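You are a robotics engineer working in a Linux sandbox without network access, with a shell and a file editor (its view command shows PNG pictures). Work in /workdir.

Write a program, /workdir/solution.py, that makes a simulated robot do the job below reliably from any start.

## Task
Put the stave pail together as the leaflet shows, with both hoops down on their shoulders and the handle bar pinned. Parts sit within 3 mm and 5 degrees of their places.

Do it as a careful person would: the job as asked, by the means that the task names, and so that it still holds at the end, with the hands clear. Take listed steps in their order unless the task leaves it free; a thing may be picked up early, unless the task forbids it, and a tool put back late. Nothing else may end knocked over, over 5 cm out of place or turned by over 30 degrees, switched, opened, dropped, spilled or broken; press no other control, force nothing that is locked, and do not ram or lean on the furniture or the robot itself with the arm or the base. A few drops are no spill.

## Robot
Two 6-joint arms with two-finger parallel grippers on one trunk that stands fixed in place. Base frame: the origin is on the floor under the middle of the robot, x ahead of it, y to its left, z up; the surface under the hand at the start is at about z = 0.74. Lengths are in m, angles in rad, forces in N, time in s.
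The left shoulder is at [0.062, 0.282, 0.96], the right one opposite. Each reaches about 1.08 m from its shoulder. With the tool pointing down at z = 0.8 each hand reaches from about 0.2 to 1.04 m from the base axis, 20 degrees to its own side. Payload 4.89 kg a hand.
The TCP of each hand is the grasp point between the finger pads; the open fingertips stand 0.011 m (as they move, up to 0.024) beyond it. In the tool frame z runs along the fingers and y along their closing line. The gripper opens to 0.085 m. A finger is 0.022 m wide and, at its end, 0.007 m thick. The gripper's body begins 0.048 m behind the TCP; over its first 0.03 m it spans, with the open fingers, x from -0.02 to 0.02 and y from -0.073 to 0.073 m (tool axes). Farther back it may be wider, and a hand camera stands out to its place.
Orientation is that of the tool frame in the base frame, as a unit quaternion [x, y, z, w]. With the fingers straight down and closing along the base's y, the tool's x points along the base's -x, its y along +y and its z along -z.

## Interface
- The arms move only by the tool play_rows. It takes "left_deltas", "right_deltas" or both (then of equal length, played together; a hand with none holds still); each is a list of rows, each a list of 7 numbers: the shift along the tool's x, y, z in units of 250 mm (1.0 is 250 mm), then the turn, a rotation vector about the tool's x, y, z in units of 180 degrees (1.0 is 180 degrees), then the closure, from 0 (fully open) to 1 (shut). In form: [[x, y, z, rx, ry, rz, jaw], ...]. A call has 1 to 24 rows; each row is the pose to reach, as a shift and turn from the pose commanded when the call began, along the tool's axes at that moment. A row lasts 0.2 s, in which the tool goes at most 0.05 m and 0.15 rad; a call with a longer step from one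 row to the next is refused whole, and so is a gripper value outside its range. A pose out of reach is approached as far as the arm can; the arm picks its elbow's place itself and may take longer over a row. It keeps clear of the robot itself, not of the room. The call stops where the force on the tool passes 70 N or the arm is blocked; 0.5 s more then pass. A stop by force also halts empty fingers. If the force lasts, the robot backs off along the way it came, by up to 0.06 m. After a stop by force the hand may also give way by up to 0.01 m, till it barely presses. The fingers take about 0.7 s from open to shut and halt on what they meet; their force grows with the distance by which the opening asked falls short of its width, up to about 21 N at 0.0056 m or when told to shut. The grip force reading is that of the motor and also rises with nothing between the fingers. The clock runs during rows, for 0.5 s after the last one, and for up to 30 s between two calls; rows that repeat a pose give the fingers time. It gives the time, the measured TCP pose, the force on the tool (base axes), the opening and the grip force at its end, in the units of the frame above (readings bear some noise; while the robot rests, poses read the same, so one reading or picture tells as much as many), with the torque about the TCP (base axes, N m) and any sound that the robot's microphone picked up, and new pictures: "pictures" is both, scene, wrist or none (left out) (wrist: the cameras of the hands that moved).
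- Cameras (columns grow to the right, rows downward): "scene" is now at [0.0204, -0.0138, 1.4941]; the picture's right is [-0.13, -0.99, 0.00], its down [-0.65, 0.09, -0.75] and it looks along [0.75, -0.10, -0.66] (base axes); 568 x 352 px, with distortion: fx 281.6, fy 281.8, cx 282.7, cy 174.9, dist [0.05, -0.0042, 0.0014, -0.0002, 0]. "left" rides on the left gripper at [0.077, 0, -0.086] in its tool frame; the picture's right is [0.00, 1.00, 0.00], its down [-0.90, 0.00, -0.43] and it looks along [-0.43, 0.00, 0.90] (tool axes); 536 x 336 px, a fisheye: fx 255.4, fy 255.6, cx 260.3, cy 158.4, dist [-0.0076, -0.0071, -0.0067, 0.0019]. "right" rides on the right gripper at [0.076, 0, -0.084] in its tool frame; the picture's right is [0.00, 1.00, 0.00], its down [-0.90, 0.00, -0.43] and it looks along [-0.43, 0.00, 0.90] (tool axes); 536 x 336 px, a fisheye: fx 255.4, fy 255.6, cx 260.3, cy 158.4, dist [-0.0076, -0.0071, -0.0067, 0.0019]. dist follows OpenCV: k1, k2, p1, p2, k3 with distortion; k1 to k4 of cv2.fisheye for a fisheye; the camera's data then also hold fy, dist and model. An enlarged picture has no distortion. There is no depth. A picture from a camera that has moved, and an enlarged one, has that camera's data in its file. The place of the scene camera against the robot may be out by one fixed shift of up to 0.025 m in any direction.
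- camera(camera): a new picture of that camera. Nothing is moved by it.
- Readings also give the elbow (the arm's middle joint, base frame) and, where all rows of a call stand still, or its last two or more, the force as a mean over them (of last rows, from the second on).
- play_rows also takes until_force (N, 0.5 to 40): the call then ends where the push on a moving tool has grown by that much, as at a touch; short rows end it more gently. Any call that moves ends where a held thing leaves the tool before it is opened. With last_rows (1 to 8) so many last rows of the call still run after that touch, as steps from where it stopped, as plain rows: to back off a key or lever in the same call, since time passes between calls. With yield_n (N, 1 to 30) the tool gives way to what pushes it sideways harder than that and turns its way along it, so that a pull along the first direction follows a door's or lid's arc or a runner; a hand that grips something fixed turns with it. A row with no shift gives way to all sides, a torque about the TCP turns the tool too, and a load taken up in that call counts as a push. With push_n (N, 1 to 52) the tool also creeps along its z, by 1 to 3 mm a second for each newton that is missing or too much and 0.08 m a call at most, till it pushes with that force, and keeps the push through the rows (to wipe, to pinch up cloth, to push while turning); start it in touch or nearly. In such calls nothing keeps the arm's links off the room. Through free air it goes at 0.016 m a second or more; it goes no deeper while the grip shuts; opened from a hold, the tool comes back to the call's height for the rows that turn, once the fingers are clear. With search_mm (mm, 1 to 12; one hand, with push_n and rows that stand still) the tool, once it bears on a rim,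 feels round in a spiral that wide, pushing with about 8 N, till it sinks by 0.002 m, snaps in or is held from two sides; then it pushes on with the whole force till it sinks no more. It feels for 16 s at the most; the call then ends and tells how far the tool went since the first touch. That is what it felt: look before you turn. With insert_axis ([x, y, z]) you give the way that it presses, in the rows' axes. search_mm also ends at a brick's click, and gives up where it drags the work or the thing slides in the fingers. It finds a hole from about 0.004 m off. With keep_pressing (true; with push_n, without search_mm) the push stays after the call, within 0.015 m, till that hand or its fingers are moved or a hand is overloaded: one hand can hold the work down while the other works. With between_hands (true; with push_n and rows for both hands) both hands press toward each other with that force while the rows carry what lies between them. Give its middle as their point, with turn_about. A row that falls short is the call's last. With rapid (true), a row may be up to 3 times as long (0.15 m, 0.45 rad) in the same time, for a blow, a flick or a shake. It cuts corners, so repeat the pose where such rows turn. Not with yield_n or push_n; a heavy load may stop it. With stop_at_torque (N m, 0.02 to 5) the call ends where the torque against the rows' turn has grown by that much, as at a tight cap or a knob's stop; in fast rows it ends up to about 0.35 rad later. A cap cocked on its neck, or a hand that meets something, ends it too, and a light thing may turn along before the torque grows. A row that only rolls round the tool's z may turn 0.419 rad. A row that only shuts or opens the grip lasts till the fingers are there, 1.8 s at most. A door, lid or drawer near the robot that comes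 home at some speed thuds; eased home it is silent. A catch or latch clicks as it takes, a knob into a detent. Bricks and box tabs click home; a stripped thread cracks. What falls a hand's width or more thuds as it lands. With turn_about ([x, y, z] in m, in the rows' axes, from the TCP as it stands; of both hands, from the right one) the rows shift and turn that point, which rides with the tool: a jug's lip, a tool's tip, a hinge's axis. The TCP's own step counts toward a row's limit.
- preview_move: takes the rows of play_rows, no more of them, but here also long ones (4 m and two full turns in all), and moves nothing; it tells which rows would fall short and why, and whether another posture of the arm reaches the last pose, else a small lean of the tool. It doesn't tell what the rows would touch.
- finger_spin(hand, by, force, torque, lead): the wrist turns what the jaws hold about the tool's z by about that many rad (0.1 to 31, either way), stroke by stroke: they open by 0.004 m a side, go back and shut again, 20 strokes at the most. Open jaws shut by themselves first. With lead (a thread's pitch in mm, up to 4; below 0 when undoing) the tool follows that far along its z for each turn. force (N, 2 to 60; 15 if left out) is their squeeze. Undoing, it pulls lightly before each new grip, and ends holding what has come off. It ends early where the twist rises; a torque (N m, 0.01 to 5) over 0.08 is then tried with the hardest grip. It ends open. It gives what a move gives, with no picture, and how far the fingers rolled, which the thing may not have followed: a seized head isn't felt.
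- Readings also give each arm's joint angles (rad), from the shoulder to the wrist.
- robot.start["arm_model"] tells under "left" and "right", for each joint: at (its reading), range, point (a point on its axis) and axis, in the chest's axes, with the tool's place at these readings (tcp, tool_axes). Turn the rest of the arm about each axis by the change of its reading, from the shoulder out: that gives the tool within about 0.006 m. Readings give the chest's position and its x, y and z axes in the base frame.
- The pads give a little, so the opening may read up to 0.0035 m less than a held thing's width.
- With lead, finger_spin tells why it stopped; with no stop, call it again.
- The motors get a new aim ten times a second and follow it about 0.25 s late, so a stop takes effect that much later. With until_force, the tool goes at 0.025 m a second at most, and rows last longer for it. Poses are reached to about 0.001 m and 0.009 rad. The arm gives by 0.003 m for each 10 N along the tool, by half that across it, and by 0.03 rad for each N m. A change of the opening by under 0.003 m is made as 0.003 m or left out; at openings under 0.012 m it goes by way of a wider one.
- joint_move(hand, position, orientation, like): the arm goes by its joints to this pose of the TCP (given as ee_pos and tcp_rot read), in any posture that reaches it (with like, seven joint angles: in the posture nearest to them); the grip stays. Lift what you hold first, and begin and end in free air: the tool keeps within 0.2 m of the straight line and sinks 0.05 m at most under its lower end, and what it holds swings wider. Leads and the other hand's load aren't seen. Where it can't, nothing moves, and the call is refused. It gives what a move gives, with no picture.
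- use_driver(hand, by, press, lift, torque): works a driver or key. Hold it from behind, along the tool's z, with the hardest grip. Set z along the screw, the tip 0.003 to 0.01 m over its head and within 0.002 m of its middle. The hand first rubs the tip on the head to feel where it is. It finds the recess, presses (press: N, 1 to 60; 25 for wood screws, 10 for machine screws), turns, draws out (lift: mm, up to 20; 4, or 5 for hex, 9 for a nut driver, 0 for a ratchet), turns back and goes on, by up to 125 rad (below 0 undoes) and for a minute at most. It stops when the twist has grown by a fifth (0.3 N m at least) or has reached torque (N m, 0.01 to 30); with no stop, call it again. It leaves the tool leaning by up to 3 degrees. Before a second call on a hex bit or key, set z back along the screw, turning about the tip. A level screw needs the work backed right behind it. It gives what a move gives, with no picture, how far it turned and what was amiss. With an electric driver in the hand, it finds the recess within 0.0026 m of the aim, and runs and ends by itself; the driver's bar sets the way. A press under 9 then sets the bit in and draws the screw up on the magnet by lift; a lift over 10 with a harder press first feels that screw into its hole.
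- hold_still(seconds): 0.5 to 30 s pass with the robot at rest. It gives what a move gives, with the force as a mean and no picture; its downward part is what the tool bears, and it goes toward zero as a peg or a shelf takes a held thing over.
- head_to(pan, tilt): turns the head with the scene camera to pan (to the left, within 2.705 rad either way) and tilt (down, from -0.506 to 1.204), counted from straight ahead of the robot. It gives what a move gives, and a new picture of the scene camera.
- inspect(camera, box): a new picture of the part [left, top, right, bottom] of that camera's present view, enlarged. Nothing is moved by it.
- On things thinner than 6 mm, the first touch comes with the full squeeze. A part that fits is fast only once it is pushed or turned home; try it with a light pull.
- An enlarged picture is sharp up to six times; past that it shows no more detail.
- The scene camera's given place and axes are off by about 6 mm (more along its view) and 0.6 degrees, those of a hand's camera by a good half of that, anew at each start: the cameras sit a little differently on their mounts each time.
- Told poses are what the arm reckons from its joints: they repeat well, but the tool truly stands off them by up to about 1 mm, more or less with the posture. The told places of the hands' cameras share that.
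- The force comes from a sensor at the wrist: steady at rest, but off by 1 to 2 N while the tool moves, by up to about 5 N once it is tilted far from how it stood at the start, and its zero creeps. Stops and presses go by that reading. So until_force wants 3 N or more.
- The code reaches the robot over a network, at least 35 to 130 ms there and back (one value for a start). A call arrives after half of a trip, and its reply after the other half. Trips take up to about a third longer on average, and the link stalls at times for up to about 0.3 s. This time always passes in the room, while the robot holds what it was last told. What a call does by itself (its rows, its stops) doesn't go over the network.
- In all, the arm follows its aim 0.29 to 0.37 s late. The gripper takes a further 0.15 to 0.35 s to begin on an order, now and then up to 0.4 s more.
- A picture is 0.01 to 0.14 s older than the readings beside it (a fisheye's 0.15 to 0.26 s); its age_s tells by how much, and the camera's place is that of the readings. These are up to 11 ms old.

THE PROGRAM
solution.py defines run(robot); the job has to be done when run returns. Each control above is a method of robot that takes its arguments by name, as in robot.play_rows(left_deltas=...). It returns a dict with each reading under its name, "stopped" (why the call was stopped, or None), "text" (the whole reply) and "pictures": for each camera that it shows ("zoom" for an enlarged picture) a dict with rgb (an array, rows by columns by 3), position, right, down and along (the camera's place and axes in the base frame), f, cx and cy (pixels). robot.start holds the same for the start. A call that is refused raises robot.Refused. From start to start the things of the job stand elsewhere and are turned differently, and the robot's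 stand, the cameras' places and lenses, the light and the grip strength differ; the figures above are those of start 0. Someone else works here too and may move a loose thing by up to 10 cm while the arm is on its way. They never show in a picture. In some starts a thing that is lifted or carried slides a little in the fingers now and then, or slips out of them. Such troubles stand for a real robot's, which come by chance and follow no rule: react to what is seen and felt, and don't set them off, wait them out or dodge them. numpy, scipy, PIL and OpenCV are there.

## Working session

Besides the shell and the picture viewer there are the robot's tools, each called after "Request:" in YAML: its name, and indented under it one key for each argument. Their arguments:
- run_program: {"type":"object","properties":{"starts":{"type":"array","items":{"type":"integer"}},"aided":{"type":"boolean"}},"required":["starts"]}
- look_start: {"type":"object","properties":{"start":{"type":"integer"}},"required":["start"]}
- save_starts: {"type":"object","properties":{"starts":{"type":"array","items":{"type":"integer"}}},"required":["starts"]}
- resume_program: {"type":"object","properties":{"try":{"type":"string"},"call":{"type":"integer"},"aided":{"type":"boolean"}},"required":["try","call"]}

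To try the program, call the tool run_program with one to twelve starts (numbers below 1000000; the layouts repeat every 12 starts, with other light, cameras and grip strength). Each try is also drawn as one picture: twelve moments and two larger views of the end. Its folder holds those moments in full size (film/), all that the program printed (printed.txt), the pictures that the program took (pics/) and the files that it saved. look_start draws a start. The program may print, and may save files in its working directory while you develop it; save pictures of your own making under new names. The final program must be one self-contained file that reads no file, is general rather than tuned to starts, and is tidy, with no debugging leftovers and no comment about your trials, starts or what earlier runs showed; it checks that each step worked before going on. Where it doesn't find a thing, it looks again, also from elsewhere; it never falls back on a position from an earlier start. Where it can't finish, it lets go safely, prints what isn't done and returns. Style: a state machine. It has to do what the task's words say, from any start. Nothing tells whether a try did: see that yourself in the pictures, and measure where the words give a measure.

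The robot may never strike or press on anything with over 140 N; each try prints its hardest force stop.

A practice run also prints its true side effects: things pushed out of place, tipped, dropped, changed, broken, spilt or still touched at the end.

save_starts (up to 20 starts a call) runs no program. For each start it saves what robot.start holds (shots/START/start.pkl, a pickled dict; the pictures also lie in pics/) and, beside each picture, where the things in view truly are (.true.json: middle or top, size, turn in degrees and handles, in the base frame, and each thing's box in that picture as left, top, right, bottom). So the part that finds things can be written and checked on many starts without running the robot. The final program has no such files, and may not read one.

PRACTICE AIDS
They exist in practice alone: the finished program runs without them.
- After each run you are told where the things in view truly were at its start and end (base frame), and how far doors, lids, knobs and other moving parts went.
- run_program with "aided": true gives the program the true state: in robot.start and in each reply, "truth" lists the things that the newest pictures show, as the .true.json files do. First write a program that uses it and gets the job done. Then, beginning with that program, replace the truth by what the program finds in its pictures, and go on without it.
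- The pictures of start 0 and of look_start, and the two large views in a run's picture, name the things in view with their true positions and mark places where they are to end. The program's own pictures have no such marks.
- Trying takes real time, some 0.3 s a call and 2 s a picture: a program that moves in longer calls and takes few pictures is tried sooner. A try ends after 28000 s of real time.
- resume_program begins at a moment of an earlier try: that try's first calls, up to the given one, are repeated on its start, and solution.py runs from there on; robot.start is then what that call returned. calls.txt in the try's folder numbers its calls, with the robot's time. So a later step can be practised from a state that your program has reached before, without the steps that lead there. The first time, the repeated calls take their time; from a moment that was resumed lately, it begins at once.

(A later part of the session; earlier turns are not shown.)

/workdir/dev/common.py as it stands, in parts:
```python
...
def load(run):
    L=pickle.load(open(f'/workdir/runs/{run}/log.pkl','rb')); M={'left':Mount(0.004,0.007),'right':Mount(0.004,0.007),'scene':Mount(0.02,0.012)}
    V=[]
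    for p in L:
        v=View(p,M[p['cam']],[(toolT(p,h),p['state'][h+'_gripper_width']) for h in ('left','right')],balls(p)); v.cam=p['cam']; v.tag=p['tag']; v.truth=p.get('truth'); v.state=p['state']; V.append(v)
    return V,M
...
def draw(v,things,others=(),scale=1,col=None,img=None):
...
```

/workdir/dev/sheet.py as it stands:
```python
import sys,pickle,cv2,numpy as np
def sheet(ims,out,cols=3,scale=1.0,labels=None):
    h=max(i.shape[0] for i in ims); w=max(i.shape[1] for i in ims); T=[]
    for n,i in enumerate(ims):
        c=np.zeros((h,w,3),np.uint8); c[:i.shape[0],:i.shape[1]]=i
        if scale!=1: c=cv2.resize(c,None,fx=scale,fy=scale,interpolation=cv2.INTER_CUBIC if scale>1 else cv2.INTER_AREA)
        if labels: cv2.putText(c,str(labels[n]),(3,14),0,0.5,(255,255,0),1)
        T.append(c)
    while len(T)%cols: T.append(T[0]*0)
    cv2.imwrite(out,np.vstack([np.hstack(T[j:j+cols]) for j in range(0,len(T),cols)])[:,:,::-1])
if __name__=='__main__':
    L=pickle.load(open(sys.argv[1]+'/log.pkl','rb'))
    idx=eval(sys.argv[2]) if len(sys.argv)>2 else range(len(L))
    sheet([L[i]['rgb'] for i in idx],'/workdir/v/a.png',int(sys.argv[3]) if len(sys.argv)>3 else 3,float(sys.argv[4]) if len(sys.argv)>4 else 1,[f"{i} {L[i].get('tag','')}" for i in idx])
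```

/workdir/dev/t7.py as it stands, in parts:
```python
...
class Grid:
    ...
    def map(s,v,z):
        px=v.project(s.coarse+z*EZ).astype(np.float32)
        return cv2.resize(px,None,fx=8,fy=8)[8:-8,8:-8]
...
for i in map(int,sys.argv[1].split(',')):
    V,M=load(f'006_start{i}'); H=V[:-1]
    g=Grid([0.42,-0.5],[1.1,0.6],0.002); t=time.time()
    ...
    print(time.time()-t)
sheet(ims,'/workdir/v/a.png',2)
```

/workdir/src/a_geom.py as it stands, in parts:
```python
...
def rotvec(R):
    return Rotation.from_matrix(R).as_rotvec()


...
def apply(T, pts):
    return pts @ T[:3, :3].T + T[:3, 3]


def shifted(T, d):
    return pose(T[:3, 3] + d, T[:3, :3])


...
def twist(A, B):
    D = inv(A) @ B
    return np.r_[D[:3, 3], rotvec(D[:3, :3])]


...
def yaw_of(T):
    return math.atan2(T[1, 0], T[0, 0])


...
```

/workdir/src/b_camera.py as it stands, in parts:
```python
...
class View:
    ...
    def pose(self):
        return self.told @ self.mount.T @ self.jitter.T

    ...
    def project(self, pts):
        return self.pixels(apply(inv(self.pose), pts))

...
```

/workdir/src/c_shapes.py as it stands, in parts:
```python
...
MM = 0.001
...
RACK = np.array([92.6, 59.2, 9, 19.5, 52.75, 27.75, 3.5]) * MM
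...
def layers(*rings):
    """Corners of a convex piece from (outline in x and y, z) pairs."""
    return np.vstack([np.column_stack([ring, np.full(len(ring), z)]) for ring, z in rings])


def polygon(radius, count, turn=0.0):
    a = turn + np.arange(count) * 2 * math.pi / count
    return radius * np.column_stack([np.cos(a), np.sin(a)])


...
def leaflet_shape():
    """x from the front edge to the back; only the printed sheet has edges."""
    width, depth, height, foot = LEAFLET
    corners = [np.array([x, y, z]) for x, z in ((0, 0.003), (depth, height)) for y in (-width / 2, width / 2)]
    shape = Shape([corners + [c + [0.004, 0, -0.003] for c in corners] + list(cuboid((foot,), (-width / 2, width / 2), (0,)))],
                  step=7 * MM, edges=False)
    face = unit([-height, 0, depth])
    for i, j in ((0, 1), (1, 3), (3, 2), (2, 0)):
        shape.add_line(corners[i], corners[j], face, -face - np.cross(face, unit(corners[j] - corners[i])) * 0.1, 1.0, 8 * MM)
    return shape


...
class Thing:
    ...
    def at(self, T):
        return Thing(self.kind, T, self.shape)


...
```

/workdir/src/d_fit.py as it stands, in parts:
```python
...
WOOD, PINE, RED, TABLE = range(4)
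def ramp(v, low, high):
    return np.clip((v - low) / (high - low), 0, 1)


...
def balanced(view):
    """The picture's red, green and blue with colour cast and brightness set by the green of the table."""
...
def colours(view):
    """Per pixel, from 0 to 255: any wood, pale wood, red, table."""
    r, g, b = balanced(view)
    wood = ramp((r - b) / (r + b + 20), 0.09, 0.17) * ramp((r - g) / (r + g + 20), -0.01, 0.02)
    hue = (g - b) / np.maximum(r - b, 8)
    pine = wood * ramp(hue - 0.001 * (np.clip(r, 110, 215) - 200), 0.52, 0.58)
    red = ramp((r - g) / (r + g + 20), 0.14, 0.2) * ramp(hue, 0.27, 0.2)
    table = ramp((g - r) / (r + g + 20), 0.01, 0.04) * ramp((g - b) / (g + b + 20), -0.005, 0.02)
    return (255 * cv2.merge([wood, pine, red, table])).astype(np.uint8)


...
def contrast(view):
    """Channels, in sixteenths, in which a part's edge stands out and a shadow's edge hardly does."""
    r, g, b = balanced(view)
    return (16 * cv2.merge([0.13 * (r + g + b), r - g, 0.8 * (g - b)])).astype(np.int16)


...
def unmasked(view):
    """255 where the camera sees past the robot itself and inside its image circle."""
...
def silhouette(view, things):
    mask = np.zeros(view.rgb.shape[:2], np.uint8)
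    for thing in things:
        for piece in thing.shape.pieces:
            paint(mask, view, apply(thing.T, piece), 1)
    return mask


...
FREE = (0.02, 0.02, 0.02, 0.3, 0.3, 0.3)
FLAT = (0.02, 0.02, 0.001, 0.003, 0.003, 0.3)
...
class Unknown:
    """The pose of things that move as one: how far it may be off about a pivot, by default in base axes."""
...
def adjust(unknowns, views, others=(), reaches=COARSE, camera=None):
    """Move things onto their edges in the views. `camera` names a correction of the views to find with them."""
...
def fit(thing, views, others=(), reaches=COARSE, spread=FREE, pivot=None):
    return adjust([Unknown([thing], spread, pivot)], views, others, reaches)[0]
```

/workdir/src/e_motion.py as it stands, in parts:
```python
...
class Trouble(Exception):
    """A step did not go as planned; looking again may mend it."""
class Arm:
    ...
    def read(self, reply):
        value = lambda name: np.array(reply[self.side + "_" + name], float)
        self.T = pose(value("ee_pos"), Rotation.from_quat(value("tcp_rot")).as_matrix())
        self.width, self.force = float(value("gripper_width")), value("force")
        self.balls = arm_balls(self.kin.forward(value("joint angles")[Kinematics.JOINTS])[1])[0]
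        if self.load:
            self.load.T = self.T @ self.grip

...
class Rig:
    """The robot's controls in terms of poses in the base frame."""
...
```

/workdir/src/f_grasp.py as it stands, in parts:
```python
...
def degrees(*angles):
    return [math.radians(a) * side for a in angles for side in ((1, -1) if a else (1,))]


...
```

```bash
cd /workdir/dev; cat > t9.py <<'E'
from common import *
exec(open('t7.py').read().split('ims=[]')[0])
ims=[]
for i in map(int,sys.argv[1].split(',')):
    V,M=load(f'006_start{i}'); H=V[:-1]
    g=Grid([0.5,-0.5],[1.05,0.6],0.002)
    A=[];P=[]
    for v in H:
        m=g.map(v,0.76); ok=cv2.remap(unmasked(v),m,None,cv2.INTER_LINEAR)>250
        a=cv2.remap(cv2.merge(balanced(v)),m,None,cv2.INTER_LINEAR); a[~ok]=np.nan; A.append(a)
        p=cv2.remap(colours(v)[...,PINE],m,None,cv2.INTER_LINEAR).astype(np.float32); p[~ok]=np.nan; P.append(p)
    a=np.nan_to_num(np.nanmedian(A,0)); p=np.nan_to_num(np.nanmean(P,0))
    r,gg,b=cv2.split(a); hue=(gg-b)/np.maximum(r-b,8)*(r-b>25)
    for im in (a.clip(0,255),np.dstack([p]*3),np.dstack([255*ramp(hue,0.4,0.7)]*3)):
        im=im[::-1,::-1].astype(np.uint8).copy(); cv2.putText(im,str(i),(3,14),0,0.5,(255,255,0),1); ims.append(im)
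sheet(ims,'/workdir/v/a.png',3)
E
python t9.py 3,4,6,7 2>/dev/null
```

```text
(no output)
```

View /workdir/v/a.png

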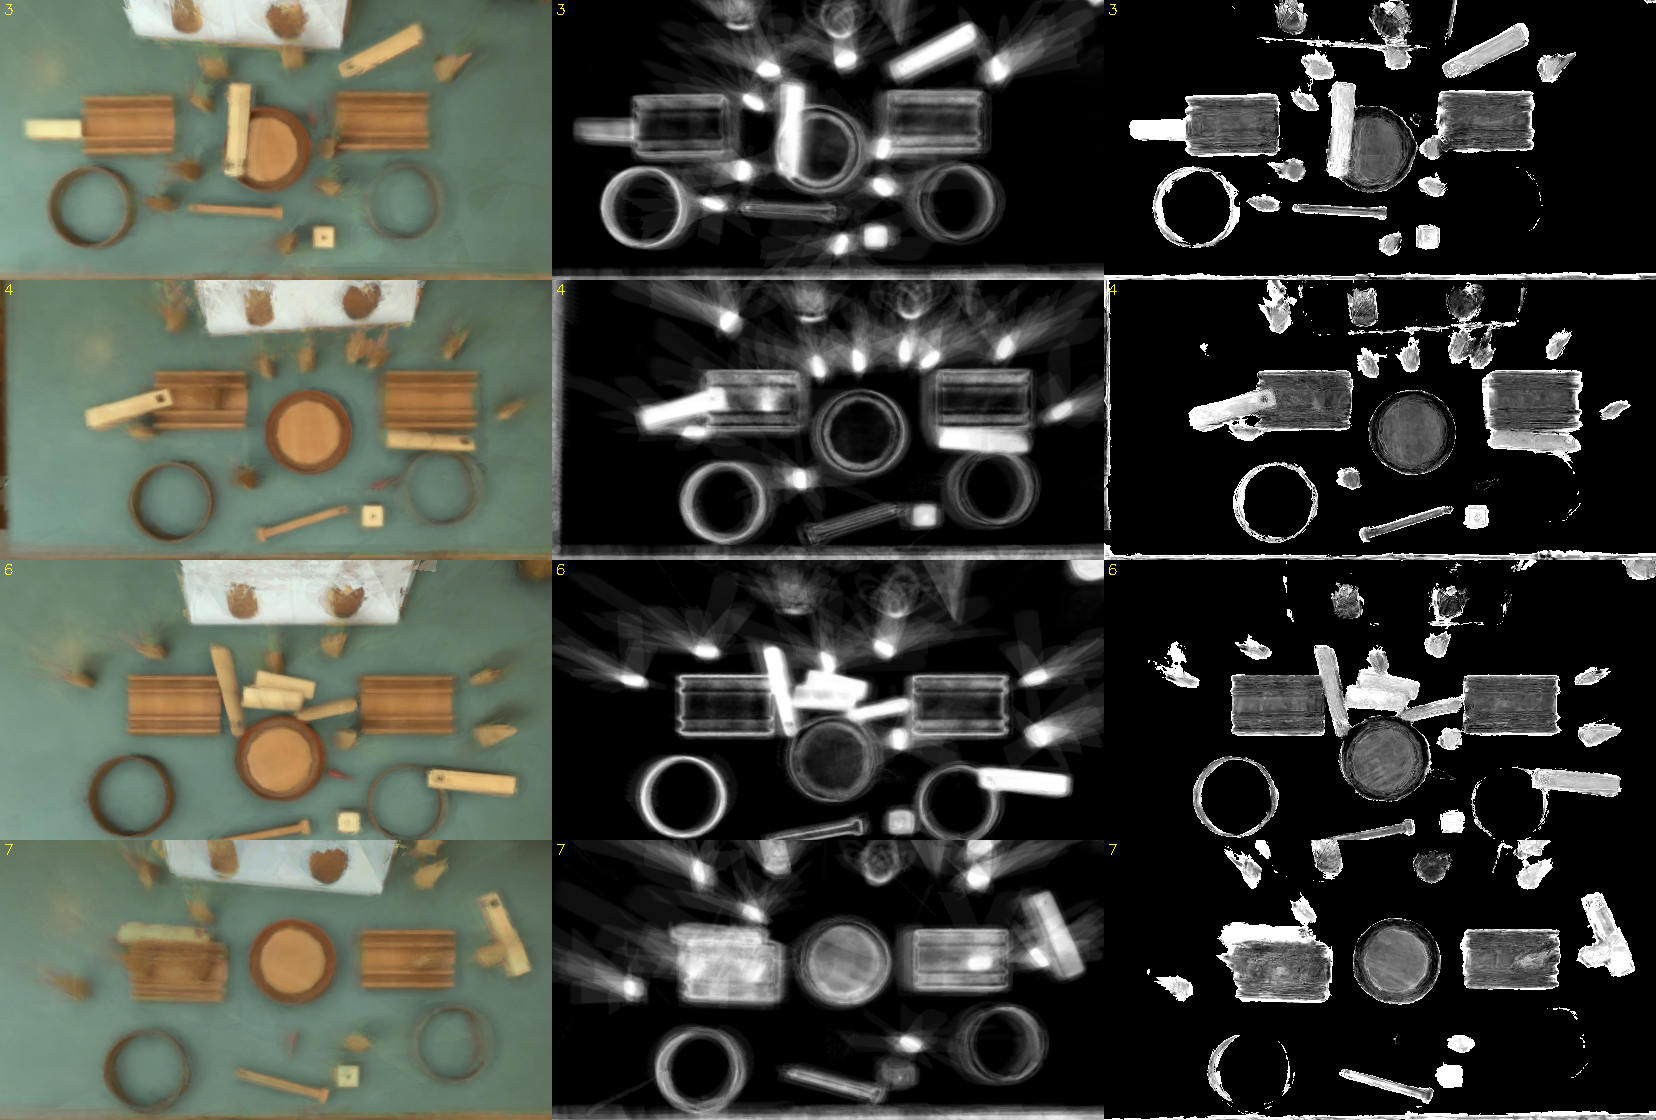

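```bash
cd /workdir/dev; cat > t10.py <<'E'
from common import *
V,M=load('006_start7'); V3,_=load('006_start3'); V6,_=load('006_start6')
ims=[]
for v in (V[4],V3[4],V6[17]):
    c=colours(v); ims+=[v.rgb,np.dstack([c[...,WOOD]]*3),np.dstack([c[...,PINE]]*3)]
    print(v.cam,v.mount.table_colour,(v.rgb>=250).mean((0,1)))
    m=(v.rgb[...,0]>=250); print(np.percentile(v.rgb[m],[10,50,90],axis=0) if m.any() else '')
sheet(ims,'/workdir/v/a.png',3)
E
python t10.py
```

```text
left [157.4283 171.9319 150.5343] [0.1319 0.0422 0.0304]
[[252. 182. 111.]
 [255. 199. 129.]
 [255. 255. 255.]]
left [106.9633 117.4425  96.2928] [0.0049 0.0019 0.    ]
[[250. 237. 219.]
 [255. 245. 229.]
 [255. 255. 244.]]
right [94.6612 98.7872 80.0666] [0.0027 0.     0.    ]
[[250. 211. 158.]
 [253. 230. 210.]
 [255. 236. 220.]]
```

View /workdir/v/a.png

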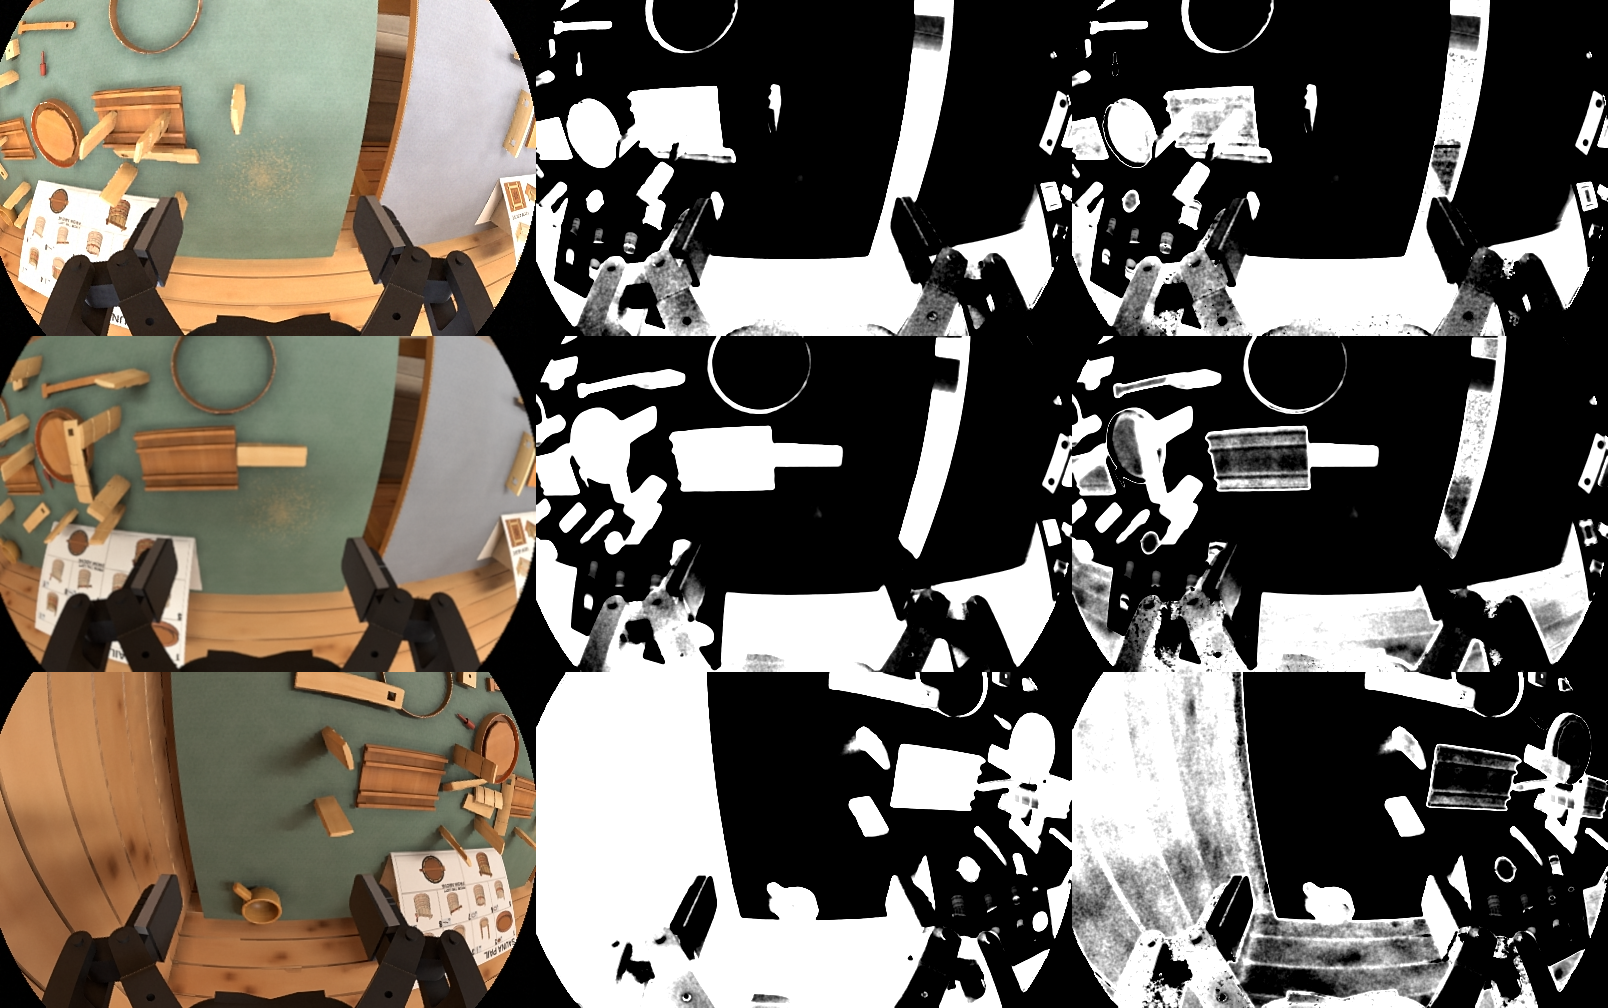

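```bash
cd /workdir; python - <<'E'
p='src/d_fit.py'; s=open(p).read()
s=s.replace('''    r, g, b = balanced(view)
    wood = ramp(''','''    r, g, b = balanced(view)
    glare = ramp(cv2.blur(view.rgb[..., 0], (3, 3)).astype(np.float32), 232, 248)
    r = r + glare * np.maximum(g + 0.6 * (g - b) - r, 0)
    wood = ramp(''')
s=s.replace('''    pine = wood * ramp(hue - 0.001 * (np.clip(r, 110, 215) - 200), 0.52, 0.58)
''','''    pine = wood * ((1 - glare) * ramp(hue - 0.001 * (np.clip(r, 110, 215) - 200), 0.52, 0.58) + glare * ramp(g, 140, 160))
''')
open(p,'w').write(s)
E
cat > src/g_find.py <<'E'
from f_grasp import *  # dev

# ----------------------------------------------------- finding what is there

class Grid:
    """Square cells over a rectangle of the table, into which pictures are swept at a chosen height."""

    def __init__(self, rectangle, step):
        self.low, self.step = rectangle[0], step
        blocks = np.ceil((rectangle[1] - rectangle[0]) / step / 8).astype(int)
        self.size = tuple(8 * blocks)
        self.coarse = self.points(8 * np.moveaxis(np.indices(blocks + 2), 0, -1) - 4.5, 0.0)

    def points(self, cells, z):
        xy = self.low + self.step * np.asarray(cells)
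        return np.concatenate([xy, z + 0 * xy[..., :1]], -1)

    def cells(self, pts):
        return tuple(np.clip(np.round((pts[..., :2] - self.low) / self.step).astype(int), 0, np.subtract(self.size, 1)).T)

    def pixels(self, view, z):
        return cv2.resize(view.project(self.coarse + z * EZ).astype(np.float32), None, fx=8, fy=8)[8:-8, 8:-8]

    def sweep(self, view, image, z):
        return cv2.remap(image, self.pixels(view, z), None, cv2.INTER_LINEAR)


def find_table(views, z):
    """The rectangle of the green top, as its least and greatest x and y."""
    grid = Grid(np.array([[0.2, -1.0], [1.5, 1.0]]), 5 * MM)
    green = sum(grid.sweep(v, np.minimum(colours(v)[..., TABLE], unmasked(v)), z) / 255 for v in views)
    seen = sum(grid.sweep(v, unmasked(v), z) / 255 for v in views)
    top = cv2.morphologyEx((green > 0.3 * seen + 0.1).astype(np.uint8), cv2.MORPH_OPEN, np.ones((5, 5)))
    labels, _ = ndimage.label(cv2.dilate(top, np.ones((9, 9))))
    cells = np.argwhere((labels == np.bincount(labels[top > 0], minlength=2).argmax()) & (top > 0))
    if len(cells) < 8000:
        raise Trouble("the table is not in sight")
    return grid.points(np.percentile(cells, [0.1, 99.9], axis=0), z)[:, :2]


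@cached
def edge_image(view):
    """Per pixel, in 127ths: how clearly an edge runs there, as a vector at twice the angle of its normal."""
    channels = contrast(view).astype(np.float32) / 128
    gx, gy = cv2.Sobel(channels, -1, 1, 0), cv2.Sobel(channels, -1, 0, 1)
    xx, yy, xy = (gx * gx).sum(2), (gy * gy).sum(2), (gx * gy).sum(2)
    size = np.sqrt(xx + yy) + 1e-3
    clear = ramp(size, 0.7, 3) * ramp(size / cv2.dilate(size, np.ones((3, 3))), 0.55, 0.9)
    return (127 * cv2.merge([xx - yy, 2 * xy]) * (clear / size ** 2)[..., None]).astype(np.int8)


class Layer:
    """The level edges and the pale wood on which the views agree, within a range of heights."""

    def __init__(self, grid, views, heights, known):
        self.grid = grid
        sums = np.zeros((len(heights),) + grid.size + (4,), np.float32)
        for view in views:
            free = cv2.erode(unmasked(view) * (1 - silhouette(view, known)), np.ones((5, 5))) / np.float32(255)
            image = np.dstack([edge_image(view) / np.float32(127), colours(view)[..., PINE] / np.float32(255), free])
            image[..., :3] *= free[..., None]
            along = np.gradient(grid.pixels(view, heights[0]), axis=0).view(np.complex64)
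            back = np.conj(along / (np.abs(along) + 1e-9)) ** 2
            for total, z in zip(sums, heights):
                swept = grid.sweep(view, image, z)
                swept.view(np.complex64)[..., :1] *= back
                total += swept
        sums /= sums[..., 3:] + 2
        best = np.hypot(sums[..., 0], sums[..., 1]).argmax(0)
        self.edges = np.take_along_axis(sums, best[None, ..., None], 0)[0, ..., :2].copy()
        self.height = np.asarray(heights)[best]
        self.pine = sums[..., 2].max(0)

    def matches(self, outline, turns, count, pale=0.0):
        """Where an outline, given as a closed line of points, lies on the edges: (merit, flat pose), best first."""
        step = self.grid.step
        reach = math.ceil(np.linalg.norm(outline, axis=1).max() / step) + 1
        ends = np.vstack([outline, outline[:1]]) @ [1, 1j] / step
        line = np.concatenate([np.linspace(a, b, math.ceil(2 * abs(b - a)), endpoint=False) for a, b in zip(ends, ends[1:])])
        normals = -(np.gradient(line) / np.abs(np.gradient(line))) ** 2 / len(line)
        edges = np.pad(self.edges, ((reach, reach), (reach, reach), (0, 0)))
        merit, angle = np.zeros(self.grid.size), np.zeros(self.grid.size)
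        for turn in turns:
            spin = np.exp(1j * turn)
            cells = np.round((line * spin).view(float).reshape(-1, 2)).astype(int) + reach
            template = np.zeros((2 * reach + 1,) * 2 + (2,), np.float32)
            np.add.at(template, tuple(cells.T), (normals * spin ** 2).view(float).reshape(-1, 2))
            found = cv2.matchTemplate(edges, template, cv2.TM_CCORR)
            if pale:
                inside = cv2.fillConvexPoly(np.zeros(template.shape[:2], np.float32), cv2.convexHull(cells[:, ::-1]), 1)
                found *= 1 - pale + pale * cv2.filter2D(self.pine, -1, inside / inside.sum())
            angle[found > merit] = turn
            merit = np.maximum(merit, found)
        peaks = np.argwhere((merit == ndimage.maximum_filter(merit, 11)) & (merit > 0.07))
        peaks = sorted(map(tuple, peaks), key=lambda cell: -merit[cell])[:count]
        return [(merit[cell], pose(self.grid.points(cell, 0.0), rot(angle[cell] * EZ))) for cell in peaks]

    def level(self, flat, outline):
        """The height of the edges under an outline."""
        cells = self.grid.cells(apply(flat, layers(*[(outline * [t, 1], 0) for t in np.linspace(0.1, 0.9, 9)])))
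        return np.average(self.height[cells], weights=(self.edges[cells] ** 2).sum(1) + 1e-6)


def rectangle(length, width):
    return np.array([[-1, -1], [1, -1], [1, 1], [-1, 1]]) * [length / 2, width / 2]
E
cat > dev/t11.py <<'E'
from common import *
from g_find import *
for i in map(int,sys.argv[1].split(',')):
    V,M=load(f'006_start{i}'); H=V[:-1]; t=time.time()
    S=pickle.load(open(f'/workdir/shots/{i}/start.pkl','rb'))
    class R: start=S
    rig=Rig(R); t0=find_table(list(rig.lenses.values()),0.74)
    tb=find_table(H,0.74); print(i,t0.ravel().round(3),tb.ravel().round(3),np.ptp(tb,axis=0).round(3),round(time.time()-t,1))
    if len(sys.argv)>2: continue
    g=Grid(tb+[[0.01,0.05],[-0.03,-0.05]],0.0025); L=Layer(g,H,np.arange(0.745,0.77,0.005),[]); print(time.time()-t)
    for name,o,turns in (('ring',polygon(0.08,48),[0]),('rack',rectangle(2*RACK[0],2*RACK[1]),np.radians(np.arange(0,180,5))),('leaf',rectangle(0.004,0.42),np.radians(np.arange(-30,31,2)))):
        print('  ',name,[(round(m,2),*T[:2,3].round(3).tolist(),round(math.degrees(yaw_of(T)))) for m,T in L.matches(o,turns,5)],round(time.time()-t,1))
E
cd dev; python t11.py 0,1,2,3,4,5,6,7,8,9,10,11 x; python t11.py 3,6,7 | sed 's/np.float64//g'
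```

```text
0 [ 0.415 -0.635  1.14   0.68 ] [ 0.415 -0.615  1.105  0.675] [0.69 1.29] 0.5
1 [ 0.56  -0.615  1.22   0.67 ] [ 0.56  -0.625  1.255  0.67 ] [0.695 1.295] 0.4
2 [ 0.455 -0.575  1.15   0.72 ] [ 0.46  -0.575  1.155  0.72 ] [0.695 1.295] 0.4
3 [ 0.515 -0.57   1.195  0.716] [ 0.51  -0.575  1.2    0.715] [0.69 1.29] 0.4
4 [ 0.5  -0.69  1.19  0.61] [ 0.515 -0.665  1.2    0.615] [0.685 1.28 ] 0.5
5 [ 0.42  -0.66   1.135  0.665] [ 0.41  -0.625  1.105  0.665] [0.695 1.29 ] 0.5
6 [ 0.465 -0.62   1.17   0.685] [ 0.46  -0.625  1.155  0.68 ] [0.695 1.305] 0.5
7 [ 0.51  -0.625  1.245  0.7  ] [ 0.505 -0.625  1.21   0.68 ] [0.705 1.305] 0.5
8 [ 0.435 -0.58   1.16   0.74 ] [ 0.46 -0.58  1.16  0.73] [0.7  1.31] 0.4
9 [ 0.515 -0.572  1.205  0.72 ] [ 0.51  -0.575  1.205  0.72 ] [0.695 1.295] 0.5
10 [ 0.46  -0.625  1.14   0.675] [ 0.46  -0.625  1.155  0.67 ] [0.695 1.295] 0.4
11 [ 0.465 -0.57   1.16   0.725] [ 0.465 -0.575  1.16   0.725] [0.695 1.3  ] 0.4
3 [ 0.515 -0.57   1.195  0.716] [ 0.51  -0.575  1.2    0.715] [0.69 1.29] 0.5
1.118206262588501
   ring [((0.15), 0.83, 0.18, 0), ((0.15), 0.868, -0.15, 0), ((0.15), 0.802, -0.182, 0), ((0.14), 0.9, 0.068, 0), ((0.14), 0.778, 0.178, 0)] 1.1
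   rack [((0.5), 0.812, 0.35, 90), ((0.48), 0.82, -0.165, 90), ((0.32), 0.79, -0.165, 90), ((0.28), 0.848, -0.165, 90), ((0.26), 0.67, -0.205, 0)] 1.6
   leaf [((0.32), 0.98, 0.128, -4), ((0.29), 0.978, 0.085, -4), ((0.28), 0.782, 0.468, -2), ((0.28), 0.765, 0.405, -8), ((0.28), 0.762, 0.39, -8)] 1.9
6 [ 0.465 -0.62   1.17   0.685] [ 0.46  -0.625  1.155  0.68 ] [0.695 1.305] 0.4
1.0516774654388428
   ring [((0.18), 0.633, 0.195, 0), ((0.16), 0.56, -0.36, 0), ((0.15), 0.588, 0.04, 0), ((0.14), 0.725, 0.053, 0), ((0.14), 0.842, 0.055, 0)] 1.1
   rack [((0.53), 0.77, 0.255, 90), ((0.47), 0.77, -0.212, 90), ((0.28), 0.732, 0.255, 90), ((0.27), 0.798, 0.255, 90), ((0.25), 0.88, 0.235, 85)] 1.5
   leaf [((0.38), 0.938, 0.015, 0), ((0.35), 0.755, -0.092, -2), ((0.34), 0.825, -0.122, 2), ((0.32), 0.788, -0.12, 14), ((0.32), 0.832, -0.332, 2)] 1.9
7 [ 0.51  -0.625  1.245  0.7  ] [ 0.505 -0.625  1.21   0.68 ] [0.705 1.305] 0.4
1.0380659103393555
   ring [((0.14), 1.112, -0.375, 0), ((0.13), 0.81, 0.228, 0), ((0.12), 0.595, 0.435, 0), ((0.12), 0.895, 0.015, 0), ((0.12), 0.595, 0.42, 0)] 1.1
   rack [((0.5), 0.822, -0.215, 90), ((0.33), 0.798, 0.25, 90), ((0.24), 0.83, 0.248, 85), ((0.22), 0.67, -0.297, 0), ((0.18), 0.825, 0.015, 0)] 1.5
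   leaf [((0.33), 0.978, 0.053, -6), ((0.28), 0.885, -0.1, -2), ((0.26), 0.738, 0.138, -2), ((0.25), 0.76, -0.137, 2), ((0.25), 0.758, -0.097, 2)] 1.9
```

```bash
cd /workdir; python - <<'E'
p='src/g_find.py'; s=open(p).read()
s=s.replace('''    """The level edges and the pale wood on which the views agree, within a range of heights."""

    def __init__(self, grid, views, heights, known):''','''    """The level edges and a tint on which the views agree, within a range of heights."""

    def __init__(self, grid, views, heights, known, tint):''')
s=s.replace("colours(view)[..., PINE] / np.float32(255), free])","tint(colours(view)) / np.float32(255), free])")
s=s.replace("self.pine = sums","self.tint = sums").replace("self.pine,","self.tint,").replace("pale=0.0","tinted=False").replace("if pale:","if tinted:").replace("1 - pale + pale * cv2","0.15 + 0.85 * cv2")
s=s.replace("normals = -(np.gradient(line) / np.abs(np.gradient(line))) ** 2 / len(line)","along = np.conj(np.gradient(line))")
s=s.replace("(normals * spin ** 2).view(float).reshape(-1, 2))","(-(along / np.abs(along) / spin) ** 2 / len(line)).view(float).reshape(-1, 2))")
s+='''

def pine(classes):
    return classes[..., PINE]


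def paper(classes):
    return 255 - np.maximum(classes[..., WOOD], classes[..., TABLE])
'''
open(p,'w').write(s)
p='dev/t11.py'; s=open(p).read()
s=s.replace(",[]);",",[],paper);").replace("rectangle(0.004,0.42)","rectangle(0.04,0.42)+[0.02,0]").replace("L.matches(o,turns,5)","L.matches(o,turns,5,name=='leaf')").replace("round(m,2)","round(float(m),2)")
open(p,'w').write(s)
E
cd dev; python t11.py 3,6,7,1,0| grep "^  "
```

```text
   ring [(0.57, 0.645, 0.425, 0), (0.53, 0.655, -0.21, 0), (0.38, 0.758, 0.07, 0), (0.16, 0.865, -0.185, 0), (0.15, 0.845, -0.147, 0)] 1.2
   rack [(0.5, 0.812, 0.35, 90), (0.48, 0.82, -0.165, 90), (0.32, 0.79, -0.165, 90), (0.29, 0.848, -0.165, 90), (0.26, 0.67, -0.205, 0)] 1.6
   leaf [(0.12, 0.982, 0.13, -4), (0.08, 1.08, 0.125, -4), (0.07, 0.988, 0.21, -4)] 2.1
   ring [(0.56, 0.585, 0.342, 0), (0.46, 0.658, 0.045, 0), (0.43, 0.572, -0.217, 0), (0.15, 0.663, 0.205, 0), (0.14, 0.633, 0.198, 0)] 1.1
   rack [(0.53, 0.77, 0.255, 90), (0.47, 0.77, -0.212, 90), (0.28, 0.74, 0.255, 90), (0.27, 0.798, 0.255, 90), (0.24, 0.67, 0.045, 0)] 1.5
   leaf [(0.14, 0.938, 0.015, 0), (0.09, 1.03, 0.015, 0), (0.08, 1.03, -0.005, 0), (0.07, 0.935, 0.14, 0), (0.07, 0.9, 0.015, 0)] 2.0
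   ring [(0.53, 0.65, -0.307, 0), (0.46, 0.81, 0.018, 0), (0.44, 0.6, 0.305, 0), (0.16, 0.812, 0.22, 0), (0.13, 1.025, -0.097, 0)] 1.1
   rack [(0.5, 0.822, -0.215, 90), (0.33, 0.798, 0.25, 90), (0.23, 0.828, 0.25, 90), (0.23, 0.67, -0.295, 5), (0.19, 0.86, -0.375, 25)] 1.6
   leaf [(0.1, 0.975, 0.048, -6)] 2.1
   ring [(0.51, 0.673, -0.285, 0), (0.5, 0.658, 0.295, 0), (0.48, 0.835, 0.033, 0), (0.15, 1.1, -0.067, 0), (0.14, 1.073, 0.22, 0)] 1.1
   rack [(0.51, 0.87, -0.215, 90), (0.35, 0.852, 0.24, 90), (0.27, 0.9, -0.215, 90), (0.22, 0.8, 0.17, 25), (0.21, 1.098, -0.012, 95)] 1.6
   leaf [(0.12, 1.028, 0.075, 6), (0.11, 1.005, 0.073, 4), (0.08, 1.132, 0.083, 6), (0.08, 1.035, -0.002, 4)] 2.1
   ring [(0.51, 0.66, 0.023, 0), (0.49, 0.548, -0.33, 0), (0.42, 0.552, 0.365, 0), (0.18, 0.748, -0.2, 0), (0.15, 0.742, -0.157, 0)] 1.1
   rack [(0.46, 0.722, 0.255, 90), (0.42, 0.722, -0.215, 90), (0.28, 0.572, 0.235, 5), (0.27, 0.55, 0.233, 5), (0.27, 0.768, -0.212, 95)] 1.5
   leaf [] 2.1
```

```bash
cd /workdir; sed -i 's/(merit > 0.07)/(merit > 0.04)/' src/g_find.py; cat > dev/t12.py <<'E'
from common import *
from g_find import *
import c_shapes
res=[]
for i in (3,6,7,10):
    V,M=load(f'006_start{i}'); H=V[:-1]
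    tb=find_table(H,0.74)
    g=Grid(tb+[[0.01,0.05],[-0.03,-0.05]],0.0025); L=Layer(g,H,np.arange(0.745,0.77,0.005),[],paper)
    th=[]
    for m,T in L.matches(polygon(0.08,48),[0],3):
        c=[Thing(k,shifted(T,0.74*EZ)) for k in('bottom','wide','narrow')]
        for t in c: fit(t,H,spread=FLAT,pivot=t.T)
        print([round(t.score,2) for t in c]); th.append(max(c,key=lambda t:t.score))
    for m,T in L.matches(rectangle(2*RACK[0],2*RACK[1]),np.radians(np.arange(0,180,5)),2): th.append(Thing('rack',shifted(T,0.74*EZ)))
    print(np.round(adjust([Unknown([t],FLAT) for t in th],H,reaches=(8,6,5,4,3,2,2,1.5),camera='mount'),2),{c:(twist(np.eye(4),M[c].T)*1000).round(1) for c in ('left','right')})
    m,T=L.matches(rectangle(0.04,0.42)+[0.02,0],np.radians(np.arange(-30,31,2)),3,True)[0]
    t=Thing('leaflet',shifted(T,0.74*EZ)); print(fit(t,H,th,(20,15,10,6,4,3),FLAT), fit(t,H,th,(10,6,4,3),FREE),t.T[2,3],rotvec(t.T[:3,:3]))
    res+=[draw(H[k],[t],th) for k in (2,7,14)]
sheet(res,'/workdir/v/a.png',3)
E
cd dev; python t12.py | sed 's/np.float64//g'
```

```text
[(0.21), (0.63), (0.44)]
[(0.2), (0.31), (0.52)]
[(0.46), (0.41), (0.36)]
[0.75 0.69 0.6  0.72 0.72] {'left': array([ 1.5, -1.8, -1.2, -0.8,  1.5,  1.2]), 'right': array([-2.7,  2.3,  0.5, -1.4,  3.8, -1.6])}
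0.37850565863464014 0.39689683432814415 0.7395553475802285 [-0.0147 -0.0129 -0.093 ]
[(0.23), (0.62), (0.41)]
[(0.56), (0.37), (0.37)]
[(0.19), (0.34), (0.45)]
[0.79 0.76 0.68 0.76 0.74] {'left': array([ 2.4,  2.1,  3.7,  5.5, -2.4,  0.5]), 'right': array([-0.9,  0.3,  0.1,  0.6, -7.5, -3.5])}
0.3488269198833304 0.385020138398366 0.7410066691939637 [-0.0053 -0.0408  0.0034]
[(0.16), (0.32), (0.56)]
[(0.49), (0.4), (0.36)]
[(0.17), (0.38), (0.31)]
[0.73 0.78 0.79 0.78 0.69] {'left': array([-2.6,  1.7,  3.8, -4. , -8.8,  7.4]), 'right': array([ 2. ,  0.8,  2.4,  4.5, -6.3, -7.5])}
0.3354340741717181 0.3498715730564319 0.7410305352003953 [-0.0132 -0.0138 -0.1143]
[(0.21), (0.52), (0.42)]
[(0.53), (0.45), (0.43)]
[(0.16), (0.3), (0.48)]
[0.76 0.79 0.67 0.76 0.76] {'left': array([ 2.8,  1.7, -1.4, -2.3, -9.1,  1.2]), 'right': array([ 1.8,  0.6,  3.9,  1.5,  1. , -6.9])}
0.3836855758593207 0.3864479536122536 0.7439351559405581 [-0.0002 -0.0024 -0.0736]
```

View /workdir/v/a.png

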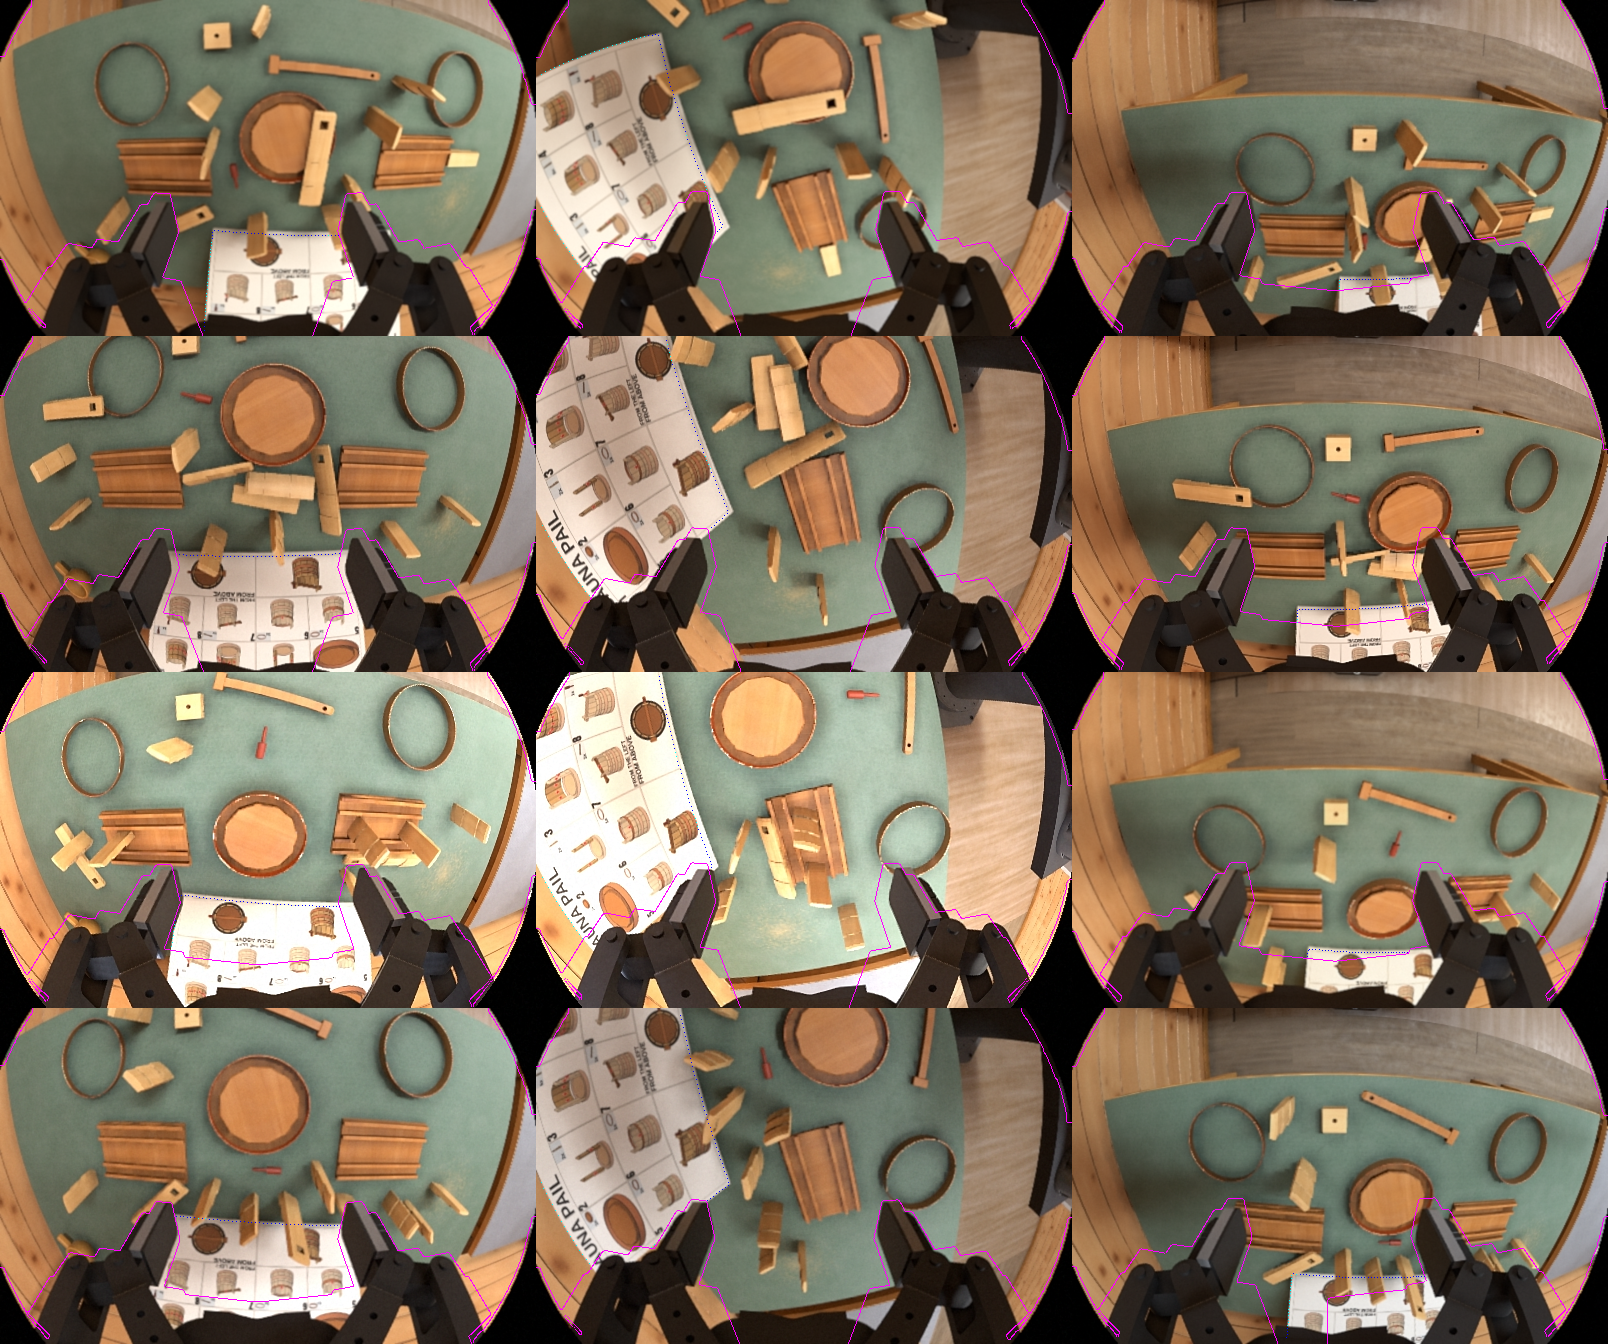

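```bash
cd /workdir; sed -i 's/face, -face - np.cross(face, unit(corners\[j\] - corners\[i\])) \* 0.1/face, 0.1 * np.cross(face, unit(corners[j] - corners[i])) - face/' src/c_shapes.py; cd dev; python t12.py | sed 's/np.float64//g' | grep "^0"
```

```text
0.6174958110719524 0.6183486851717744 0.7383374435939872 [ 0.0033 -0.007  -0.0606]
0.6973783746229452 0.6984721061969039 0.7414092422556307 [-0.001  -0.003   0.0066]
0.624134890534086 0.6258412716670426 0.7397108118863019 [ 0.     -0.0108 -0.09  ]
0.6501419824520338 0.65332777497992 0.7394956898513144 [-0.0005 -0.0078 -0.0748]
```

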